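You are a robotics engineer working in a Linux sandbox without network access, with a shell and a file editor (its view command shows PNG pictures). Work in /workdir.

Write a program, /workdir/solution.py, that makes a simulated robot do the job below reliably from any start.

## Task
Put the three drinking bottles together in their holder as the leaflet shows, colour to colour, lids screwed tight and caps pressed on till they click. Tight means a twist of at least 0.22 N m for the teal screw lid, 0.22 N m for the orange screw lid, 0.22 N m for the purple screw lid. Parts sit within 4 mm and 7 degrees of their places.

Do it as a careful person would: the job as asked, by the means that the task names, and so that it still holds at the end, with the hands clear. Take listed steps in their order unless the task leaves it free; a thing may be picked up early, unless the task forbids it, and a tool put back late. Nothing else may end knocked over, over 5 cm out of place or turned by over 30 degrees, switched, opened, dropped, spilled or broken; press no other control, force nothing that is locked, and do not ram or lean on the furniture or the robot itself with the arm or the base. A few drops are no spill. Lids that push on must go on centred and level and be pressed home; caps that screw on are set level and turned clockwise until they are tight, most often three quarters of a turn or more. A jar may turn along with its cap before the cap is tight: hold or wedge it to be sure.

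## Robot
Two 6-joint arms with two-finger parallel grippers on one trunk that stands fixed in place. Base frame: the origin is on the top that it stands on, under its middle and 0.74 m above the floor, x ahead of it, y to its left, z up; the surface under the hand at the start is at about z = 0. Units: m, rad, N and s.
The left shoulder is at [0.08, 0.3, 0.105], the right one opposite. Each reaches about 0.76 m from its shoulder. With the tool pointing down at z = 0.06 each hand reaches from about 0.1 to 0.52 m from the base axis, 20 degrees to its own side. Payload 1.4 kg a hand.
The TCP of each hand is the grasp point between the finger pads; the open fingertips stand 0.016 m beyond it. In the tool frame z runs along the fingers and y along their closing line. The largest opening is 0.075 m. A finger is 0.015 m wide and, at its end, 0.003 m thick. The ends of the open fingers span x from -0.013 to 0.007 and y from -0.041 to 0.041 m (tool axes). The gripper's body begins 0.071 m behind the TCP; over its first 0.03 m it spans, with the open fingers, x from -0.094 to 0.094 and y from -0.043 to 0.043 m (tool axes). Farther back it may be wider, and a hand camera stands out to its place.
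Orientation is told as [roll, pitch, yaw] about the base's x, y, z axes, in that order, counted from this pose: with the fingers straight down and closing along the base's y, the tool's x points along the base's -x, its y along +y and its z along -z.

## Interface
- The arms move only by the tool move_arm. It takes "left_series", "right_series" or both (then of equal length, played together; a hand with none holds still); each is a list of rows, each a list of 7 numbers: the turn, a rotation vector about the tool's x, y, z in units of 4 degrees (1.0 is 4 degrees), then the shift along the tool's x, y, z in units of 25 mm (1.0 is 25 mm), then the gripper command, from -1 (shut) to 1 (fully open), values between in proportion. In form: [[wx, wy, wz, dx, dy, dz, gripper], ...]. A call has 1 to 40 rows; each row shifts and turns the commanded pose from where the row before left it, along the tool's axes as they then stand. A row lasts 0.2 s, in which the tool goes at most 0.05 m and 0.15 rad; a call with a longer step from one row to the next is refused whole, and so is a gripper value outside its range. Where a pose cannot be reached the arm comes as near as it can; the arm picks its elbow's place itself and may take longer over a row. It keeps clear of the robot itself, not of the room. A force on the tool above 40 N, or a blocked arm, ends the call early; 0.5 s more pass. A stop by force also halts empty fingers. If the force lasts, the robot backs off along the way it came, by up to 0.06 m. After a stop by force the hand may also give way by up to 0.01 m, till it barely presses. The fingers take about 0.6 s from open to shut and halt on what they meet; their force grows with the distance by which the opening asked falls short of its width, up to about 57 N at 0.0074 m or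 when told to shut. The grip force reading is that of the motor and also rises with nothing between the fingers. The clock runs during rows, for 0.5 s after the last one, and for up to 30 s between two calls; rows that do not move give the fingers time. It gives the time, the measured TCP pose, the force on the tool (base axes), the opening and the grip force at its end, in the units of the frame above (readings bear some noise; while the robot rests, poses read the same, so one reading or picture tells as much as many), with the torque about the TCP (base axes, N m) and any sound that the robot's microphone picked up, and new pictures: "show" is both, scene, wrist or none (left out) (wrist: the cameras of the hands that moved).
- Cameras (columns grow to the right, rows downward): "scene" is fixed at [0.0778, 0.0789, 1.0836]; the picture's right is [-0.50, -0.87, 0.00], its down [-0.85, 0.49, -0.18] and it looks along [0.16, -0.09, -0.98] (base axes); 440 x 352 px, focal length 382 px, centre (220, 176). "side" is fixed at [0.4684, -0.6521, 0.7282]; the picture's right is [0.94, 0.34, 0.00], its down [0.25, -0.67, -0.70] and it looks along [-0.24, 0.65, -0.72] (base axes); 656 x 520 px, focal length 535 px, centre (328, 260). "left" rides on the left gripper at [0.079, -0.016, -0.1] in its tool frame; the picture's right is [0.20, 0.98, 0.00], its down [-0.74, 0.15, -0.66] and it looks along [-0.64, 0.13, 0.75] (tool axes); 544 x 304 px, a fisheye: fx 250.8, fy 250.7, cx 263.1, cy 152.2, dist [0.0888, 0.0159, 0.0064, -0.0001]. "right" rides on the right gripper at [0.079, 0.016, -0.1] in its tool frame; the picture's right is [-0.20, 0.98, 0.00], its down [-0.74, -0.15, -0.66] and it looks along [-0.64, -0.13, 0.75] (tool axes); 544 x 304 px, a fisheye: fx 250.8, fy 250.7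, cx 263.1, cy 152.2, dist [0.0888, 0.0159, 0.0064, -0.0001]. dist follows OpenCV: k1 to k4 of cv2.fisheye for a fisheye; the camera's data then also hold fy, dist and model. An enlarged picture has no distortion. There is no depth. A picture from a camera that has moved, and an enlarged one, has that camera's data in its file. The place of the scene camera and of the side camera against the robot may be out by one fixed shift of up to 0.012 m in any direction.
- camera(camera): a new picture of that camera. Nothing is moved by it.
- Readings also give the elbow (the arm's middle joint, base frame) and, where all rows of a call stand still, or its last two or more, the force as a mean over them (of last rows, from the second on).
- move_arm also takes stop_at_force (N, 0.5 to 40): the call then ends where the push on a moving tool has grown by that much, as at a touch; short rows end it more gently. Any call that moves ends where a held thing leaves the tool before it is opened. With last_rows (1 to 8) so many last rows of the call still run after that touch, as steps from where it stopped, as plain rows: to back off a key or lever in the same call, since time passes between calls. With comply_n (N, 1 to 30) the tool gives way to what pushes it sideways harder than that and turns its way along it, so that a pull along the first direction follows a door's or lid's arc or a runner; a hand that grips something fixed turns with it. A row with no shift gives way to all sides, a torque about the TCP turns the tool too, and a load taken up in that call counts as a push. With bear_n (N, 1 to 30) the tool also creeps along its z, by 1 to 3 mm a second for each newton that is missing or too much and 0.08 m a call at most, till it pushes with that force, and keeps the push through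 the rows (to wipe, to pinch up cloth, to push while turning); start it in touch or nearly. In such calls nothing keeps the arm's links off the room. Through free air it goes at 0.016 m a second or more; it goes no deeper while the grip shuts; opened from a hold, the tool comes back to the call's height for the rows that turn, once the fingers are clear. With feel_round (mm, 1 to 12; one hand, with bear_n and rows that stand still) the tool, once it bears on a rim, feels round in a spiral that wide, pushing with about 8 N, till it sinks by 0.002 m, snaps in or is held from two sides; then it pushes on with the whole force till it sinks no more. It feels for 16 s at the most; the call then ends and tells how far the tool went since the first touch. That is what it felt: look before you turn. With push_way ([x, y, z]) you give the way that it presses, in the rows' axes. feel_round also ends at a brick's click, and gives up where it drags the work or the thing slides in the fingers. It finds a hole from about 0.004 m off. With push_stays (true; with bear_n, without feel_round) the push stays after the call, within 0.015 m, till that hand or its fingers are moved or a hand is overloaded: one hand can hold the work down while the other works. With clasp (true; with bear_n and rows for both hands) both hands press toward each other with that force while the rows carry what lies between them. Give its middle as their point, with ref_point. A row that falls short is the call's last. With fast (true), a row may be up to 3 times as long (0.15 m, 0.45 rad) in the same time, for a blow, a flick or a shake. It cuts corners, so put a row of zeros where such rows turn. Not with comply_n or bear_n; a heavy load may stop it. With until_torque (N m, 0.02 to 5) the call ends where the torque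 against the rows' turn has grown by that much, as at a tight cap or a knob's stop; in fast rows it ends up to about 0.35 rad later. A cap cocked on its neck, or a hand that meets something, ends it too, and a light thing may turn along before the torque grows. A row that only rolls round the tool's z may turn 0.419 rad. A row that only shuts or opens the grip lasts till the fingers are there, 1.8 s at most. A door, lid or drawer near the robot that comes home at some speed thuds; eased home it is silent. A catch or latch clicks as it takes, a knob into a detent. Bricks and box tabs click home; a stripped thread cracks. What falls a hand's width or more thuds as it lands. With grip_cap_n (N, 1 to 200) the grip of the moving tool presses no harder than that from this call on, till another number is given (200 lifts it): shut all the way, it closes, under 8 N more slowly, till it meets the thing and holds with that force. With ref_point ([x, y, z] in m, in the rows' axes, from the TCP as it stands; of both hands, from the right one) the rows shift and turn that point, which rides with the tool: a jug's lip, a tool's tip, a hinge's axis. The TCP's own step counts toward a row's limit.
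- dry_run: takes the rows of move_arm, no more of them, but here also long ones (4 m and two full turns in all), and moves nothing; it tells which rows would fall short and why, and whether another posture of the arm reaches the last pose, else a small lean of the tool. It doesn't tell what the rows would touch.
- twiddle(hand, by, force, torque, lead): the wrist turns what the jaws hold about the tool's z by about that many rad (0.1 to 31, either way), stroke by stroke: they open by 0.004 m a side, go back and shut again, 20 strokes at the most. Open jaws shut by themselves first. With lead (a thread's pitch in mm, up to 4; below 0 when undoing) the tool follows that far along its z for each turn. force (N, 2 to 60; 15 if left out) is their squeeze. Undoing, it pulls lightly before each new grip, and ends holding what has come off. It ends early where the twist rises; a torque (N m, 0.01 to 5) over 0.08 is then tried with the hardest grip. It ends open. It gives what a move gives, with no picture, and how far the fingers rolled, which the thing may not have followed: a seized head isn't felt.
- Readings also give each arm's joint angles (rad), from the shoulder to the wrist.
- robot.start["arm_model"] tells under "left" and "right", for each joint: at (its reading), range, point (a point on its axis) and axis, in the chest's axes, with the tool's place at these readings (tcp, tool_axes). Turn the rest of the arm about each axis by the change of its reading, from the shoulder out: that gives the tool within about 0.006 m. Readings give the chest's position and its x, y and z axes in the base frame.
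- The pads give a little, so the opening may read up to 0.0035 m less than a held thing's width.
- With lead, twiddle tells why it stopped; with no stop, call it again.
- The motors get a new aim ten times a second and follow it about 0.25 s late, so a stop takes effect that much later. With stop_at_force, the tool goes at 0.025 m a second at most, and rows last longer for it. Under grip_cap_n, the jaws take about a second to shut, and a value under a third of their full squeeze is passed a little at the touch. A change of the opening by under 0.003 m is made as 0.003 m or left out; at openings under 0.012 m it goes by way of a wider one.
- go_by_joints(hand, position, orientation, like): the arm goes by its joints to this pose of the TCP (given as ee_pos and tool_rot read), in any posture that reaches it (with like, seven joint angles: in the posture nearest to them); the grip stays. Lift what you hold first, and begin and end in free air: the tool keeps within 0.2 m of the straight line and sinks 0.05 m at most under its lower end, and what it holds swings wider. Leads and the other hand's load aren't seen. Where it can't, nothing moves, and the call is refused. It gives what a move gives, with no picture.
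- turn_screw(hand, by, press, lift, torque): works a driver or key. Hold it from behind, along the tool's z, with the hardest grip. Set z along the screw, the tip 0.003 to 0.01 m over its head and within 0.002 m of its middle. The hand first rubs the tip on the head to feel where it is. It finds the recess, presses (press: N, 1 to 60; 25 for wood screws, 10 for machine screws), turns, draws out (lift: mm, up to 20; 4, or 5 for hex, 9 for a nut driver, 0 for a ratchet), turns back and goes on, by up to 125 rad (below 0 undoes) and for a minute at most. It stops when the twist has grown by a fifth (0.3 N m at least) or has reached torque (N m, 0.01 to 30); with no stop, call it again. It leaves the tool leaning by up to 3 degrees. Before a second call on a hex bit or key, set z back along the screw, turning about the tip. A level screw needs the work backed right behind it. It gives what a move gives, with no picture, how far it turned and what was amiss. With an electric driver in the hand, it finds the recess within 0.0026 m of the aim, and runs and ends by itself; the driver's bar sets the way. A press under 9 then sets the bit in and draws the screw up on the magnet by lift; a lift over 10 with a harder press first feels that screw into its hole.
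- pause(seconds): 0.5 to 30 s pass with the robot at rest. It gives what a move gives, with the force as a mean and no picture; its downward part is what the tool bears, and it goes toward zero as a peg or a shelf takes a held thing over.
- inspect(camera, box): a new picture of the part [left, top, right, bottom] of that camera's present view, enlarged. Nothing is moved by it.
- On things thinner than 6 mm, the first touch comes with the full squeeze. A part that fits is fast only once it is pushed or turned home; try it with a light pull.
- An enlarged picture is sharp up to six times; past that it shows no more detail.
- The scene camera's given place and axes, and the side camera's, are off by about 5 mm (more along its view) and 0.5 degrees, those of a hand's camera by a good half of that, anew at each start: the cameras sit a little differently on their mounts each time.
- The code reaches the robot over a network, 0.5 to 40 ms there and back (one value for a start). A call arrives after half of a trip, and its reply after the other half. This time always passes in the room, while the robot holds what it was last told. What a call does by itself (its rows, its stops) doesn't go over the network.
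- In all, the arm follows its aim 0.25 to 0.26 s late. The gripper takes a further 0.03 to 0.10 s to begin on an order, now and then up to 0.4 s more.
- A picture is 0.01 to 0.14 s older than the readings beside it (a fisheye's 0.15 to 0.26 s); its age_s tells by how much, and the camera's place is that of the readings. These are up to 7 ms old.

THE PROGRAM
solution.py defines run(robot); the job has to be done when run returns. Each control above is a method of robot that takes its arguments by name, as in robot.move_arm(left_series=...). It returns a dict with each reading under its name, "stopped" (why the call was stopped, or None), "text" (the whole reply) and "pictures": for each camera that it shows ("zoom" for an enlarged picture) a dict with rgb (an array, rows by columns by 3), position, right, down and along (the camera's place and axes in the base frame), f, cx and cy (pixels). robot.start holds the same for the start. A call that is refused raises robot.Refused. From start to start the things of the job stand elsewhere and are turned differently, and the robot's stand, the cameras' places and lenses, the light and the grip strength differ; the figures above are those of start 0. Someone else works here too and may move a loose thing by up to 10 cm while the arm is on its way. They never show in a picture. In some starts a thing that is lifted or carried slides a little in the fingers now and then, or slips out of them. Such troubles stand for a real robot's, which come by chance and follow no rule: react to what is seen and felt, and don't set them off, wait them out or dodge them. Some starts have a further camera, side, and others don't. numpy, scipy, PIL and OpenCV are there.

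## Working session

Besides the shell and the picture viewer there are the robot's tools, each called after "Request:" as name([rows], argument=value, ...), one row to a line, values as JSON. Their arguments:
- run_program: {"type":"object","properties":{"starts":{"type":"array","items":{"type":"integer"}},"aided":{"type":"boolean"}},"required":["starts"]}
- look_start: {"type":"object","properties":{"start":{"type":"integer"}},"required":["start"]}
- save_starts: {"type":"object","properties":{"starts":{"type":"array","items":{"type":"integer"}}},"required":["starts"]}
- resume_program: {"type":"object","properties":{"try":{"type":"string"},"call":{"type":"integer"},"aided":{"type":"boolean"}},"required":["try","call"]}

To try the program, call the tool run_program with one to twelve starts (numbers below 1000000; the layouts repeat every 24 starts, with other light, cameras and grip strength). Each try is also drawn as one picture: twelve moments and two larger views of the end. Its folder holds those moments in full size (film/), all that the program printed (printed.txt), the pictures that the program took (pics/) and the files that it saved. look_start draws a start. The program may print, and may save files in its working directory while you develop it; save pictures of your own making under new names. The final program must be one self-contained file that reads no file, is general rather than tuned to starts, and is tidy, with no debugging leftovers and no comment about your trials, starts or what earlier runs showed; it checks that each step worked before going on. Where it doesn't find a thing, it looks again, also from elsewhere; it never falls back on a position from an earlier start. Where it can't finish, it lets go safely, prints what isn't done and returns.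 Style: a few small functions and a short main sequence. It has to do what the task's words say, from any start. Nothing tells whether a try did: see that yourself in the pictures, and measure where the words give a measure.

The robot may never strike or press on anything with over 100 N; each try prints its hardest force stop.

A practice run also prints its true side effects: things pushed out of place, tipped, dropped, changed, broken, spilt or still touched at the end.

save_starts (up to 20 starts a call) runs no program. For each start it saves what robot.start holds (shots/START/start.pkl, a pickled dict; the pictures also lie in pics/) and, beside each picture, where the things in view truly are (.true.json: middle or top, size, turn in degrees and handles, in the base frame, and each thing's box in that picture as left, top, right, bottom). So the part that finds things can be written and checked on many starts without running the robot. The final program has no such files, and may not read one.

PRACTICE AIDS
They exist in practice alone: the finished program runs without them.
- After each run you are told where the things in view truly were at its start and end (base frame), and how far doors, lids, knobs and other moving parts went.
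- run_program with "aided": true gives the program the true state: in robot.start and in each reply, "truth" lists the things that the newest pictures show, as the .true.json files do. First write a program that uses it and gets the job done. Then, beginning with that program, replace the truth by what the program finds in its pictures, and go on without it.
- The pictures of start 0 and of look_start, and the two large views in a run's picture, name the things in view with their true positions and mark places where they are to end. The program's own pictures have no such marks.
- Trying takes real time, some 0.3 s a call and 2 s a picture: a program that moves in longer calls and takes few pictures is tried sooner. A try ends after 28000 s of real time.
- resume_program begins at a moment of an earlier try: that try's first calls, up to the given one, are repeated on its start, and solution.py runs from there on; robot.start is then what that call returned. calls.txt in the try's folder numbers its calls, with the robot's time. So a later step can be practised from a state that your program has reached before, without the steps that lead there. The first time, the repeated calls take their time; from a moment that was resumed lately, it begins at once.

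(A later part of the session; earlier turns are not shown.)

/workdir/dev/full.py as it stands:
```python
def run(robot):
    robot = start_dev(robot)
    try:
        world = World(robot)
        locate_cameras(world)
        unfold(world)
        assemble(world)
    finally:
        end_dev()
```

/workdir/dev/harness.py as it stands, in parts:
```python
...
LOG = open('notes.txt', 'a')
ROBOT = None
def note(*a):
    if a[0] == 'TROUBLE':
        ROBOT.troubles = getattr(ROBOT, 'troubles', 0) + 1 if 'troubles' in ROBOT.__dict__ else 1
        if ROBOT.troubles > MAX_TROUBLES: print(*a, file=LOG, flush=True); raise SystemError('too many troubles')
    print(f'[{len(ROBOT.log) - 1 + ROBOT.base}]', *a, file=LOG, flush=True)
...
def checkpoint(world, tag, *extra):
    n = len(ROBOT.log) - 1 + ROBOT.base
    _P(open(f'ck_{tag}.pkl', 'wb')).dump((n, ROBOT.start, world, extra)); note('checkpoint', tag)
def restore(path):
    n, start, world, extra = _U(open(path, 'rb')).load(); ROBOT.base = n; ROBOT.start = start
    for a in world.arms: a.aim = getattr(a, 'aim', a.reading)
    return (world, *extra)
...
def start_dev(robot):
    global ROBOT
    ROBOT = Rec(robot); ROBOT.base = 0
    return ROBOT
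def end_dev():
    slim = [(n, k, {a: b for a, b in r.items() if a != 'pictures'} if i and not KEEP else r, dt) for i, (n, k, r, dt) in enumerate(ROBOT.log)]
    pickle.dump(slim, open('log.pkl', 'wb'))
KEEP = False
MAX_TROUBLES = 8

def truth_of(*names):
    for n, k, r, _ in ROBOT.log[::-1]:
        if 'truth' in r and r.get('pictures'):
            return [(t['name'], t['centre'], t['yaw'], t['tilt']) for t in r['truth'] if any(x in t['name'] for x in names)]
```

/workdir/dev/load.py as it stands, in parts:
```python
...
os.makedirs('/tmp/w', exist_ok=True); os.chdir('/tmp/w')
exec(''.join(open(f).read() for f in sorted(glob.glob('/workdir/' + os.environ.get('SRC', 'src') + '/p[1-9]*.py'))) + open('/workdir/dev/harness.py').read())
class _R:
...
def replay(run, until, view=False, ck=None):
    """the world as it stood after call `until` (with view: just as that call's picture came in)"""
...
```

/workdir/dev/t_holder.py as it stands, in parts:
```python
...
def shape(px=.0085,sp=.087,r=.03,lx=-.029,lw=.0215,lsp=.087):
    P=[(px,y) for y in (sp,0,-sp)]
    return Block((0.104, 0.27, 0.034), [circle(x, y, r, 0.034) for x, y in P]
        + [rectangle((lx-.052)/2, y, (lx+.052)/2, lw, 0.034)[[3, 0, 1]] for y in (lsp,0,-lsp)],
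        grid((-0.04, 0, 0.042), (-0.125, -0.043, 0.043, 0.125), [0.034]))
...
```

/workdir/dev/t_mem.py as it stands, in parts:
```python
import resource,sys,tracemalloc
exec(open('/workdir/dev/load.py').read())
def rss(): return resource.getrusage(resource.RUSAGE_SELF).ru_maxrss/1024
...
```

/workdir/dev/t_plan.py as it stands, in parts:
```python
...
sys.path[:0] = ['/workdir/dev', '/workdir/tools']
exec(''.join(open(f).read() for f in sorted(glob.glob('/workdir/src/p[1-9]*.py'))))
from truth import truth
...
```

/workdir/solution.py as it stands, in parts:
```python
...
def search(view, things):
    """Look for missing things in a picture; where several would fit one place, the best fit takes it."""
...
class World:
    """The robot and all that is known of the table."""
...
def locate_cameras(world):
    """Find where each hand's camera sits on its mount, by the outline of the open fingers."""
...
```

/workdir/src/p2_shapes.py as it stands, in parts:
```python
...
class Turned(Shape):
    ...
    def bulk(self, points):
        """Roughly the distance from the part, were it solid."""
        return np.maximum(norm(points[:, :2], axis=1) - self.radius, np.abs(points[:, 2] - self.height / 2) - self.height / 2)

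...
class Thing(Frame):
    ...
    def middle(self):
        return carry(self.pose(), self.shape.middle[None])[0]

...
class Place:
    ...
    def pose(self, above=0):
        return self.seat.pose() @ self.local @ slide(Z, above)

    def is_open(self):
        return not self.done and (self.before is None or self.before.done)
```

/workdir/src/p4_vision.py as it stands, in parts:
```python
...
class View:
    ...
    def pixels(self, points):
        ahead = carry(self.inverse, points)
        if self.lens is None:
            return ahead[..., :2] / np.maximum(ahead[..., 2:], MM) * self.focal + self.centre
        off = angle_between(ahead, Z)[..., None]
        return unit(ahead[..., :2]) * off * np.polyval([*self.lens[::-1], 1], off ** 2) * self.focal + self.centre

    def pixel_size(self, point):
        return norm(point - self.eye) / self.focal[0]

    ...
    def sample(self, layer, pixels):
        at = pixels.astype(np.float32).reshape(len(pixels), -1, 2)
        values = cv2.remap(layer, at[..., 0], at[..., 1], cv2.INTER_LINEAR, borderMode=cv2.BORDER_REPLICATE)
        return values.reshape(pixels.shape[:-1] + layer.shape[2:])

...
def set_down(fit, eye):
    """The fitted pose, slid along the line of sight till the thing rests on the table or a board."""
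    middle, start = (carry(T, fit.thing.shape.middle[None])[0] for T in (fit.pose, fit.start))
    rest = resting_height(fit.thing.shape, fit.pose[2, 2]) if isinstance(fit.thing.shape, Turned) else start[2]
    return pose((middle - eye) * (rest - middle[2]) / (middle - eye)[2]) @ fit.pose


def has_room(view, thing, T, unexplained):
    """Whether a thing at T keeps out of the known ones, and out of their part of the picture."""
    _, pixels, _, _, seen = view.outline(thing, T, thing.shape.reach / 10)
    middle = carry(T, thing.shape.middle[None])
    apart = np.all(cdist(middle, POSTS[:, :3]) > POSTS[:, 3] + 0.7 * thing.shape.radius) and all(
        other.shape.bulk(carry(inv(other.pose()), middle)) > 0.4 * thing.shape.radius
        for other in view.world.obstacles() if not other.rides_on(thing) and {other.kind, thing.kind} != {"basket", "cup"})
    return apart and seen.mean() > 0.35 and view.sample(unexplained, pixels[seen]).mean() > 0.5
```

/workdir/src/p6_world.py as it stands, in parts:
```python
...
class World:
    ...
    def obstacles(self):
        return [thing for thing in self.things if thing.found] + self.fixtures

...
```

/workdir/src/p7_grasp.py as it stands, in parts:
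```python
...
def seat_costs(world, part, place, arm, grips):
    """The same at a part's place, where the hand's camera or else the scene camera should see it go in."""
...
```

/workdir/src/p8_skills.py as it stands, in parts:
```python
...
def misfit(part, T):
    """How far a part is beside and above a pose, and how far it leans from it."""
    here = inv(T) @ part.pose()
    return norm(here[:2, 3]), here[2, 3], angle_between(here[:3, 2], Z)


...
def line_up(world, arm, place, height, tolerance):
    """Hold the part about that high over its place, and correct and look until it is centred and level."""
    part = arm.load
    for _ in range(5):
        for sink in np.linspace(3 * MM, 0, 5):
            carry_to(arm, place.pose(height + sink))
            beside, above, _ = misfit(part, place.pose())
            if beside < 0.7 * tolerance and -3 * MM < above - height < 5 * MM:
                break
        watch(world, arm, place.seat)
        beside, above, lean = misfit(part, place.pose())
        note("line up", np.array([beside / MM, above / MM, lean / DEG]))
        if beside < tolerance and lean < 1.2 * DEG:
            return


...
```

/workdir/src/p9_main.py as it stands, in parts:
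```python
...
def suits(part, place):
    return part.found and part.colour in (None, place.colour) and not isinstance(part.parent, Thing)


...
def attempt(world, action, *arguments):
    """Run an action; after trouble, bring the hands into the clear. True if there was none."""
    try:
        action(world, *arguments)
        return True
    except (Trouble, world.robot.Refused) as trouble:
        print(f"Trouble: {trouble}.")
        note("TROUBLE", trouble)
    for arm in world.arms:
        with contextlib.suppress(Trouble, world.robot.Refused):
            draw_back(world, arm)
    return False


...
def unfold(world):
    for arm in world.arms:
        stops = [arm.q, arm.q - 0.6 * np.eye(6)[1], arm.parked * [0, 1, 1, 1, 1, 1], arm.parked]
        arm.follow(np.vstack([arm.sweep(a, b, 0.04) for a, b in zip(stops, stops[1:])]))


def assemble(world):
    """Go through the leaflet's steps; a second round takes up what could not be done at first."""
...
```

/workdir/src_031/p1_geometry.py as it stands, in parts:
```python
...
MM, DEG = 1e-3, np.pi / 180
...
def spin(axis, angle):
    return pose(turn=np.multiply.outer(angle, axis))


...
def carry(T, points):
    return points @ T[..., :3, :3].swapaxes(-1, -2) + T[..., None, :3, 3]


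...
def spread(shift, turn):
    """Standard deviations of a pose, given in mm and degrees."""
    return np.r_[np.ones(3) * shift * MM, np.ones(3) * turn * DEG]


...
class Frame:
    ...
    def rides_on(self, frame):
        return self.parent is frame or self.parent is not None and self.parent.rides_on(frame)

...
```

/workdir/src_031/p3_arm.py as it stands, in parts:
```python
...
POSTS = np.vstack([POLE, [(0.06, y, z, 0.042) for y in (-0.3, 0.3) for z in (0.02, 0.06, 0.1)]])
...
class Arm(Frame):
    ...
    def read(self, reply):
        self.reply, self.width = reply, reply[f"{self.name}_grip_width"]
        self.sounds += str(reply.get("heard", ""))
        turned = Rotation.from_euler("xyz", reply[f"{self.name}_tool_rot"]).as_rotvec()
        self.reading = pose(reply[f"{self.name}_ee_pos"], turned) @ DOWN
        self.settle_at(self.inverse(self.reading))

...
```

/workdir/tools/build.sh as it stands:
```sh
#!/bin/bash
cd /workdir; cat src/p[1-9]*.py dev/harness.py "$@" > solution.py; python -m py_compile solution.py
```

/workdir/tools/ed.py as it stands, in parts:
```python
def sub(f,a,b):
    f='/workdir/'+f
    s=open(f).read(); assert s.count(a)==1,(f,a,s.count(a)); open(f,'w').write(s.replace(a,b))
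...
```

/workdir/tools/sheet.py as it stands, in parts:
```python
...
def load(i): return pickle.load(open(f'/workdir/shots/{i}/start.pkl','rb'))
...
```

```bash
cd /workdir; cat > dev/resume.py <<'E'
MAX_TROUBLES = 10
CASES = [('031_start12', 'basket', 305), ('031_start10', 'basket', 371), ('031_start20', 'cap', 1071)]
def run(robot):
    run_, kind, n = min(CASES, key=lambda c: sum(norm(np.subtract(pickle.load(open(f'/workdir/runs/{c[0]}/log.pkl', 'rb'))[c[2]][2][k], robot.start[k])) for k in ('left_ee_pos', 'right_ee_pos')))
    print(run_)
    start_dev(robot)
    try:
        world, = restore(f'/workdir/runs/{run_}/ck_{kind}_{n}.pkl')
        places = world.places[kind]
        while any(p.is_open() for p in places):
            checkpoint(world, f"{kind}_{len(ROBOT.log) - 1 + ROBOT.base}")
            attempt(world, advance, kind, [p for p in places if p.is_open()])
        attempt(world, clear_hands)
    finally:
        end_dev()
E
tools/build.sh dev/resume.py
```

```text
(no output)
```

Request:
resume_program(try="031_start12", call=305, aided=true)

```text
start 12: the program crashed; ended at 367 s after 0 calls; force stops 0; side effects: drink basket teal is still touched; picture: runs/033_start12/film.png
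truly, at the start (base frame, m): teal drinking bottle middle [0.428, 0.198, 0.065], turned -90.0 degrees; white fruit basket middle [0.175, 0.176, 0.037], turned 90.0 degrees; white straw middle [0.472, -0.308, 0.083], turned -91.0 degrees; orange drinking bottle middle [0.483, 0.124, 0.065], turned 86.0 degrees; white fruit basket middle [0.262, 0.285, 0.045], turned 81.0 degrees; white straw middle [0.47, -0.384, 0.083], turned -91.0 degrees; purple drinking bottle middle [0.381, 0.297, 0.065], turned 81.0 degrees; white fruit basket middle [0.505, 0.276, 0.045], turned 22.0 degrees; white straw middle [0.469, -0.46, 0.083], turned -91.0 degrees; teal screw lid middle [0.484, -0.255, 0.023], turned -99.0 degrees; teal dust cap middle [0.292, -0.457, 0.026], turned -91.0 degrees; orange screw lid middle [0.327, -0.3, 0.026], turned 8.0 degrees; orange dust cap middle [0.149, -0.44, 0.018], turned 71.0 degrees; purple screw lid middle [0.362, -0.386, 0.026], turned 4.0 degrees; purple dust cap middle [0.232, -0.361, 0.024], turned -122.0 degrees; grey bottle board middle [0.368, 0.198, 0.025], turned -90.0 degrees
truly, at the end (base frame, m): teal drinking bottle middle [0.35, -0.006, 0.065], turned -149.0 degrees; white fruit basket middle [0.122, 0.296, 0.022], turned 154.0 degrees; white straw middle [0.472, -0.308, 0.083], turned -91.0 degrees; orange drinking bottle middle [0.351, -0.092, 0.065], turned 52.0 degrees; white fruit basket middle [0.351, -0.179, 0.097], turned 38.0 degrees; white straw middle [0.47, -0.384, 0.083], turned -91.0 degrees; purple drinking bottle middle [0.35, -0.179, 0.065], turned 10.0 degrees; white fruit basket middle [0.35, -0.091, 0.097], turned -30.0 degrees; white straw middle [0.469, -0.46, 0.083], turned -91.0 degrees; teal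 screw lid middle [0.484, -0.255, 0.023], turned -99.0 degrees; teal dust cap middle [0.292, -0.457, 0.026], turned -91.0 degrees; orange screw lid middle [0.327, -0.3, 0.026], turned 8.0 degrees; orange dust cap middle [0.149, -0.44, 0.018], turned 71.0 degrees; purple screw lid middle [0.362, -0.386, 0.026], turned 4.0 degrees; purple dust cap middle [0.232, -0.361, 0.024], turned -122.0 degrees; grey bottle board middle [0.368, 0.198, 0.025], turned -90.0 degrees
Traceback (most recent call last):
  File "solution.py", line 1943, in run
    run_, kind, n = min(CASES, key=lambda c: sum(norm(np.subtract(pickle.load(open(f'/workdir/runs/{c[0]}/log.pkl', 'rb'))[c[2]][2][k], robot.start[k])) for k in ('left_ee_pos', 'right_ee_pos')))
                    ~~~^^^^^^^^^^^^^^^^^^^^^^^^^^^^^^^^^^^^^^^^^^^^^^^^^^^^^^^^^^^^^^^^^^^^^^^^^^^^^^^^^^^^^^^^^^^^^^^^^^^^^^^^^^^^^^^^^^^^^^^^^^^^^^^^^^^^^^^^^^^^^^^^^^^^^^^^^^^^^^^^^^^^^^^^^^^^
  File "solution.py", line 1943, in <lambda>
    run_, kind, n = min(CASES, key=lambda c: sum(norm(np.subtract(pickle.load(open(f'/workdir/runs/{c[0]}/log.pkl', 'rb'))[c[2]][2][k], robot.start[k])) for k in ('left_ee_pos', 'right_ee_pos')))
                                             ~~~^^^^^^^^^^^^^^^^^^^^^^^^^^^^^^^^^^^^^^^^^^^^^^^^^^^^^^^^^^^^^^^^^^^^^^^^^^^^^^^^^^^^^^^^^^^^^^^^^^^^^^^^^^^^^^^^^^^^^^^^^^^^^^^^^^^^^^^^^^^^^^^^^^
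  File "solution.py", line 1943, in <genexpr>
    run_, kind, n = min(CASES, key=lambda c: sum(norm(np.subtract(pickle.load(open(f'/workdir/runs/{c[0]}/log.pkl', 'rb'))[c[2]][2][k], robot.start[k])) for k in ('left_ee_pos', 'right_ee_pos')))
                                                                  ~~~~~~~~~~~~~~~~~~~~~~~~~~~~~~~~~~~~~~~~~~~~~~~~~~~~~~~~~~~~~~~~~^^^
KeyError: 'left_ee_pos'
```

```bash
cd /workdir; cat > dev/resume.py <<'E'
MAX_TROUBLES = 10
def run(robot):
    run_, kind, n = open('/workdir/dev/case.txt').read().split()
    start_dev(robot)
    try:
        world, = restore(f'/workdir/runs/{run_}/ck_{kind}_{n}.pkl')
        places = world.places[kind]
        while any(p.is_open() for p in places):
            checkpoint(world, f"{kind}_{len(ROBOT.log) - 1 + ROBOT.base}")
            attempt(world, advance, kind, [p for p in places if p.is_open()])
        attempt(world, clear_hands)
    finally:
        end_dev()
E
echo 031_start12 basket 305 > dev/case.txt; tools/build.sh dev/resume.py
```

```text
(no output)
```

Request:
resume_program(try="031_start12", call=305, aided=true)

```text
start 12: the program ran to its end; ended at 479 s after 109 calls; force stops 0; side effects: none; picture: runs/034_start12/film.png
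truly, at the start (base frame, m): teal drinking bottle middle [0.428, 0.198, 0.065], turned -90.0 degrees; white fruit basket middle [0.175, 0.176, 0.037], turned 90.0 degrees; white straw middle [0.472, -0.308, 0.083], turned -91.0 degrees; orange drinking bottle middle [0.483, 0.124, 0.065], turned 86.0 degrees; white fruit basket middle [0.262, 0.285, 0.045], turned 81.0 degrees; white straw middle [0.47, -0.384, 0.083], turned -91.0 degrees; purple drinking bottle middle [0.381, 0.297, 0.065], turned 81.0 degrees; white fruit basket middle [0.505, 0.276, 0.045], turned 22.0 degrees; white straw middle [0.469, -0.46, 0.083], turned -91.0 degrees; teal screw lid middle [0.484, -0.255, 0.023], turned -99.0 degrees; teal dust cap middle [0.292, -0.457, 0.026], turned -91.0 degrees; orange screw lid middle [0.327, -0.3, 0.026], turned 8.0 degrees; orange dust cap middle [0.149, -0.44, 0.018], turned 71.0 degrees; purple screw lid middle [0.362, -0.386, 0.026], turned 4.0 degrees; purple dust cap middle [0.232, -0.361, 0.024], turned -122.0 degrees; grey bottle board middle [0.368, 0.198, 0.025], turned -90.0 degrees
truly, at the end (base frame, m): teal drinking bottle middle [0.35, -0.006, 0.065], turned -149.0 degrees; white fruit basket middle [0.349, -0.007, 0.097], turned -1.0 degrees; white straw middle [0.472, -0.308, 0.083], turned -91.0 degrees; orange drinking bottle middle [0.351, -0.092, 0.065], turned 52.0 degrees; white fruit basket middle [0.351, -0.179, 0.097], turned 38.0 degrees; white straw middle [0.47, -0.384, 0.083], turned -91.0 degrees; purple drinking bottle middle [0.35, -0.179, 0.065], turned 10.0 degrees; white fruit basket middle [0.35, -0.091, 0.097], turned -30.0 degrees; white straw middle [0.469, -0.46, 0.083], turned -91.0 degrees; teal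 screw lid middle [0.484, -0.255, 0.023], turned -99.0 degrees; teal dust cap middle [0.292, -0.457, 0.026], turned -91.0 degrees; orange screw lid middle [0.327, -0.3, 0.026], turned 8.0 degrees; orange dust cap middle [0.149, -0.44, 0.018], turned 71.0 degrees; purple screw lid middle [0.362, -0.386, 0.026], turned 4.0 degrees; purple dust cap middle [0.232, -0.361, 0.024], turned -122.0 degrees; grey straw board middle [0.378, -0.383, 0.027], turned -91.0 degrees
Trouble: no basket is to be seen and reached.
Trouble: no basket is to be seen and reached.
Trouble: the left hand does not get to its aim.
```

```bash
cd /workdir; export OMP_NUM_THREADS=1 OPENBLAS_NUM_THREADS=1; cat > /tmp/e.py <<'E'
from ed import *
sub('src/p9_main.py', '''    try:
        action(world, *arguments)
        return True
    except (Trouble, world.robot.Refused) as trouble:
''', '''    troubles = (Trouble, world.robot.Refused, ValueError)
    try:
        action(world, *arguments)
        return True
    except troubles as trouble:
''')
sub('src/p9_main.py', "contextlib.suppress(Trouble, world.robot.Refused)", "contextlib.suppress(*troubles)")
sub('dev/harness.py', "    if a[0] == 'TROUBLE':\n", "    if a[0] == 'TROUBLE':\n        if isinstance(a[1], ValueError): import traceback; traceback.print_exc(file=LOG)\n")
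E
PYTHONPATH=tools python /tmp/e.py; cat > tools/final.py <<'E'
"""build the tidy single file"""
import glob, re, sys
text = ''.join(open(f).read() for f in sorted(glob.glob('/workdir/src/p[1-9]*.py')))
lines = [l for l in text.split('\n') if not re.match(r'\s*(note\(|checkpoint\(|view\.fits =|thing\.fit =)', l)]
text = '\n'.join(lines).rstrip('\n') + '''


def run(robot):
    world = World(robot)
    locate_cameras(world)
    unfold(world)
    assemble(world)
'''
text = re.sub(r'\n+(# -{20,} .*)\n+', r'\n\n\n\1\n\n', text)
assert not re.search(r'truth|ROBOT|\bnote\b|open\(f|pickle', text)
compile(text, 'solution.py', 'exec')
open(sys.argv[1] if len(sys.argv) > 1 else '/workdir/solution.py', 'w').write(text)
for i, l in enumerate(text.split('\n'), 1):
    if len(l) > 120: print(i, len(l), l)
E
python tools/final.py /tmp/final.py; python -m pyflakes /tmp/final.py 2>&1 | head; wc /tmp/final.py
```

```text
222 126         return np.maximum(norm(points[:, :2], axis=1) - self.radius, np.abs(points[:, 2] - self.height / 2) - self.height / 2)
318 132     "cup": Turned([(0, 0, 0), (24, 0, 1), (24, 42, 1), (21.5, 42, 1), (21.5, 1, 0), (0, 1, 0)], [(24, 20), (22.7, 42), (21.5, 30)]),
785 122     before, here, after = (np.log(view.sample(view.image, view.pixels(carry(T @ spin(Z, turn), wall[seen]))).mean(1) + 10)
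926 128             cv2.polylines(cv2.fillConvexPoly(mask, hull, 0), [hull], True, 0, 3 + int(8 * MM / view.pixel_size(thing.middle())))
957 121     sigma = spread([wander, wander, 0.3], [0.2, 0.2, 3]) if thing.kind == "holder" else spread([wander, wander, 4], lean)
980 121         thing = next((t for t in things if (t.name, t.shape) == (fit.thing.name, fit.thing.shape) and not t.found), None)
1009 123         for other in view.world.obstacles() if not other.rides_on(thing) and {other.kind, thing.kind} != {"basket", "cup"})
1794 125     choices = [(seat_costs(world, part, place, arm, inv(part.local)[None]), place) for place in places if suits(part, place)]
python3.13: No module named pyflakes
 1863 11997 93602 /tmp/final.py
```

```bash
cd /workdir; export OMP_NUM_THREADS=1 OPENBLAS_NUM_THREADS=1; cat > /tmp/e.py <<'E'
from ed import *
sub('src/p2_shapes.py', '''        return np.maximum(norm(points[:, :2], axis=1) - self.radius, np.abs(points[:, 2] - self.height / 2) - self.height / 2)
''', '''        beyond_ends = np.abs(points[:, 2] - self.height / 2) - self.height / 2
        return np.maximum(norm(points[:, :2], axis=1) - self.radius, beyond_ends)
''')
sub('src/p2_shapes.py', '''(0, 1, 0)], [(24, 20), (22.7, 42), (21.5, 30)]),''', '''(0, 1, 0)],
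                  [(24, 20), (22.7, 42), (21.5, 30)]),''')
sub('src/p4_vision.py', '''    before, here, after = (np.log(view.sample(view.image, view.pixels(carry(T @ spin(Z, turn), wall[seen]))).mean(1) + 10)
                           for turn in (-10 * DEG, 0, 10 * DEG))
''', '''    pixels = view.pixels(carry(T @ spin(Z, np.array([-10, 0, 10]) * DEG), wall[seen]))
    before, here, after = np.log(view.sample(view.image, pixels).mean(-1) + 10)
''')
sub('src/p4_vision.py', '''            cv2.polylines(cv2.fillConvexPoly(mask, hull, 0), [hull], True, 0, 3 + int(8 * MM / view.pixel_size(thing.middle())))
''', '''            rim = 3 + int(8 * MM / view.pixel_size(thing.middle()))
            cv2.polylines(cv2.fillConvexPoly(mask, hull, 0), [hull], True, 0, rim)
''')
sub('src/p4_vision.py', '''    sigma = spread([wander, wander, 0.3], [0.2, 0.2, 3]) if thing.kind == "holder" else spread([wander, wander, 4], lean)
''', '''    height, turn = (0.3, [0.2, 0.2, 3]) if thing.kind == "holder" else (4, lean)
    sigma = spread([wander, wander, height], turn)
''')
sub('src/p4_vision.py', '''        thing = next((t for t in things if (t.name, t.shape) == (fit.thing.name, fit.thing.shape) and not t.found), None)
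        T = set_down(fit, view.eye)
''', '''        alike = [t for t in things if (t.name, t.shape) == (fit.thing.name, fit.thing.shape)]
        thing, T = next((t for t in alike if not t.found), None), set_down(fit, view.eye)
''')
sub('src/p4_vision.py', '''    apart = np.all(cdist(middle, POSTS[:, :3]) > POSTS[:, 3] + 0.7 * thing.shape.radius) and all(
        other.shape.bulk(carry(inv(other.pose()), middle)) > 0.4 * thing.shape.radius
        for other in view.world.obstacles() if not other.rides_on(thing) and {other.kind, thing.kind} != {"basket", "cup"})
''', '''    others = [t for t in view.world.obstacles() if not t.rides_on(thing) and {t.kind, thing.kind} != {"basket", "cup"}]
    apart = np.all(cdist(middle, POSTS[:, :3]) > POSTS[:, 3] + 0.7 * thing.shape.radius) and all(
        other.shape.bulk(carry(inv(other.pose()), middle)) > 0.4 * thing.shape.radius for other in others)
''')
sub('src/p9_main.py', '''    choices = [(seat_costs(world, part, place, arm, inv(part.local)[None]), place) for place in places if suits(part, place)]
''', '''    grip = inv(part.local)[None]
    choices = [(seat_costs(world, part, place, arm, grip), place) for place in places if suits(part, place)]
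''')
E
PYTHONPATH=tools python /tmp/e.py; python tools/final.py /tmp/final.py; cat > tools/unused.py <<'E'
import ast, re, sys
s = open(sys.argv[1]).read(); t = ast.parse(s)
names = {n.name for n in ast.walk(t) if isinstance(n, (ast.FunctionDef, ast.ClassDef))}
names |= {n.id for n in ast.walk(t) if isinstance(n, ast.Name) and isinstance(n.ctx, ast.Store)}
names |= {n.attr for n in ast.walk(t) if isinstance(n, ast.Attribute) and isinstance(n.ctx, ast.Store)}
names |= {(a.asname or a.name) for n in ast.walk(t) if isinstance(n, (ast.Import, ast.ImportFrom)) for a in n.names}
loads = {n.id for n in ast.walk(t) if isinstance(n, ast.Name) and isinstance(n.ctx, ast.Load)} | {n.attr for n in ast.walk(t) if isinstance(n, ast.Attribute) and isinstance(n.ctx, ast.Load)}
print('unused', sorted(names - loads))
for f in ast.walk(t):
    if isinstance(f, ast.FunctionDef):
        st = {n.id for n in ast.walk(f) if isinstance(n, ast.Name) and isinstance(n.ctx, ast.Store)} | {a.arg for a in f.args.args}
        ld = {n.id for n in ast.walk(f) if isinstance(n, ast.Name) and isinstance(n.ctx, ast.Load)}
        if st - ld - {'_', 'self'}: print(f.name, st - ld - {'_', 'self'})
import builtins
defined = names | {a.arg for n in ast.walk(t) if isinstance(n, ast.arguments) for a in n.args + n.kwonlyargs + [x for x in (n.vararg, n.kwarg) if x]} | set(dir(builtins)) | {n.name for n in ast.walk(t) if isinstance(n, ast.ExceptHandler)}
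print('undefined', {n.id for n in ast.walk(t) if isinstance(n, ast.Name)} - defined)
E
python tools/unused.py /tmp/final.py; cat > dev/t_x.py <<'E'
exec(open('/workdir/dev/load.py').read())
w = replay('031_start5', 60)
print(len(ROBOT.log))
w = replay('031_start5', 240)
print(len(ROBOT.log))
E
python dev/t_x.py 2>&1 | tail -30 | cut -c1-200; awk -F'[][]' '$2>=215 && $2<=240' runs/031_start5/notes.txt | grep -v move | cut -c1-200
```

```text
unused ['_']
insert {'beside', 'lean'}
undefined set()
      see hand K:84 U:38 U:67 U:47
      see scene K:63 K:105 K:60 U:39 U:54 U:68
      move right 2 err [-1.4 -0.2  0.4] [-0.2 -0.4  0. ] F [-1.9, -2.7, -1.2] T [-0.02, 0.01, 0.02] w 0.062  
      see hand K:120 U:49 U:65 U:48
      see scene K:64 K:103 K:59 U:39 U:58 U:70
      move right 2 err [-1.3  1.   0.6] [ 0.2 -0.1  0.2] F [-1.4, -2.0, -0.9] T [0.02, -0.03, -0.05] w 0.062  
    width 0.0459 60.3
      move right 3 err [-0.  -1.6 -7.2] [-0.5  0.7 -0.2] F [2.3, 5.1, -1.1] T [0.04, 0.03, -0.02] w 0.0459  
      move right 12 err [2.5 0.5 3.1] [ 0.3 -0.1 -0. ] F [0.1, 0.8, 1.3] T [0.02, -0.03, -0.02] w 0.0459  
      see hand pB:hid K:86
      see scene H:76 oB:47 pB:63 K:101 oL:69
      move right 2 err [-0.3  0.8 -0. ] [-0.2  0.1 -0.1] F [-0.6, 2.4, 2.5] T [-0.05, 0.07, -0.04] w 0.0459  
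      see hand oB:58 pB:59 K:81
      see scene H:76 oB:56 pB:62 K:100 oL:68
    line up [ 1.148  64.8979  0.412 ]
      move right 1 err [-0.  -0.3 -2.5] [-0.1  0.1 -0. ] F [0.1, 1.8, 0.9] T [-0.08, 0.02, -0.02] w 0.0459  
      move right 1 err [-0.1 -0.1  0.7] [-0.   0.1  0.1] F [1.4, 2.0, 0.0] T [-0.08, 0.04, -0.02] w 0.0459  
      move right 1 err [0.  0.1 0.3] [ 0.1 -0.   0.1] F [0.6, 0.2, 1.1] T [-0.02, 0.04, 0.02] w 0.0459  
      move right 1 err [-0.3 -0.4 -0.8] [-0.   0.1 -0.1] F [-0.1, 0.5, 0.7] T [0.0, 0.02, -0.01] w 0.0459  
      move right 1 err [-0.8 -0.1  1.3] [ 0.1 -0.   0.1] F [0.1, -0.2, 0.6] T [-0.02, 0.03, 0.0] w 0.0459  
      see hand oB:51 pB:53 K:84
      see scene H:76 oB:38 pB:58 K:100 oL:70
    trial [ 0.1268 49.0801  0.1036] [('white fruit basket', [0.182, 0.268, 0.037], 53.0, 0), ('white fruit basket', [0.351, -0.078, 0.146], -116.0, 0), ('white fruit basket', [0.374, 0.198, 0.045], -1
      move right 1 err [0.5 0.2 1. ] [ 0.2 -0.2  0. ] F [-0.1, 0.0, 0.6] T [-0.06, 0.02, 0.01] w 0.0459  
      move right 1 err [ 0.4  0.2 -1.2] [-0.   0.1 -0. ] F [-1.1, -0.3, -0.5] T [0.0, 0.0, -0.01] w 0.0459  
      move right 1 err [ 0.1 -0.3  1.5] [ 0.1 -0.1  0. ] F [-0.2, 0.6, 1.4] T [0.01, 0.01, -0.02] w 0.0459  
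      move right 1 err [ 0.   0.5 -0.8] [0.  0.  0.1] F [-0.9, 0.2, 0.0] T [-0.04, 0.03, 0.0] w 0.0459  
      move right 1 err [-0.2 -0.1  0.3] [ 0.   0.1 -0.1] F [-0.1, 0.5, 1.0] T [0.01, 0.02, -0.02] w 0.0459  
      move right 1 err [ 0.1 -0.2  0.2] [0. 0. 0.] F [-2.2, -0.3, -0.1] T [-0.02, 0.07, -0.03] w 0.0459  
241
[215]   see scene K:63 K:105 K:60 U:39 U:54 U:68
[217]   see hand K:120 U:49 U:65 U:48
[218]   see scene K:64 K:103 K:59 U:39 U:58 U:70
[220] width 0.0459 60.3
[223]   see hand pB:hid K:86
[224]   see scene H:76 oB:47 pB:63 K:101 oL:69
[226]   see hand oB:58 pB:59 K:81
[227]   see scene H:76 oB:56 pB:62 K:100 oL:68
[227] line up [ 1.148  64.8979  0.412 ]
[233]   see hand oB:51 pB:53 K:84
[234]   see scene H:76 oB:38 pB:58 K:100 oL:70
[234] trial [ 0.1268 49.0801  0.1036] [('white fruit basket', [0.182, 0.268, 0.037], 53.0, 0), ('white fruit basket', [0.351, -0.078, 0.146], -116.0, 0), ('white fruit basket', [0.374, 0.198, 0.045], 
```

```bash
cd /workdir; cat > /tmp/e.py <<'E'
from ed import *
sub('src/p8_skills.py', '''        beside, above, lean = misfit(part, place.pose())
        note("trial", np.array([beside / MM, above / MM, lean / DEG]), truth_of(part.kind))
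        entered = above < (heights.fit + trial) / 2
''', '''        note("trial", np.array(misfit(part, place.pose())) / [MM, MM, DEG], truth_of(part.kind))
        entered = misfit(part, place.pose())[1] < (heights.fit + trial) / 2
''')
sub('src/p8_skills.py', '''        beside, above, lean = misfit(part, place.pose())
        note("line up", np.array([beside / MM, above / MM, lean / DEG]))
''', '''        beside, _, lean = misfit(part, place.pose())
        note("line up", np.array(misfit(part, place.pose())) / [MM, MM, DEG])
''')
E
PYTHONPATH=tools python /tmp/e.py; python tools/final.py /tmp/final.py; python tools/unused.py /tmp/final.py; sed -i 's/^MAX_TROUBLES = 8/MAX_TROUBLES = 12/' dev/harness.py; tools/build.sh dev/full.py && rm -rf src_035 && cp -r src src_035; du -sh runs; df -h /workdir | tail -1
```

```text
unused ['_']
undefined set()
9.7G	runs
/dev/vda        252G   12G   70G  15% /
```

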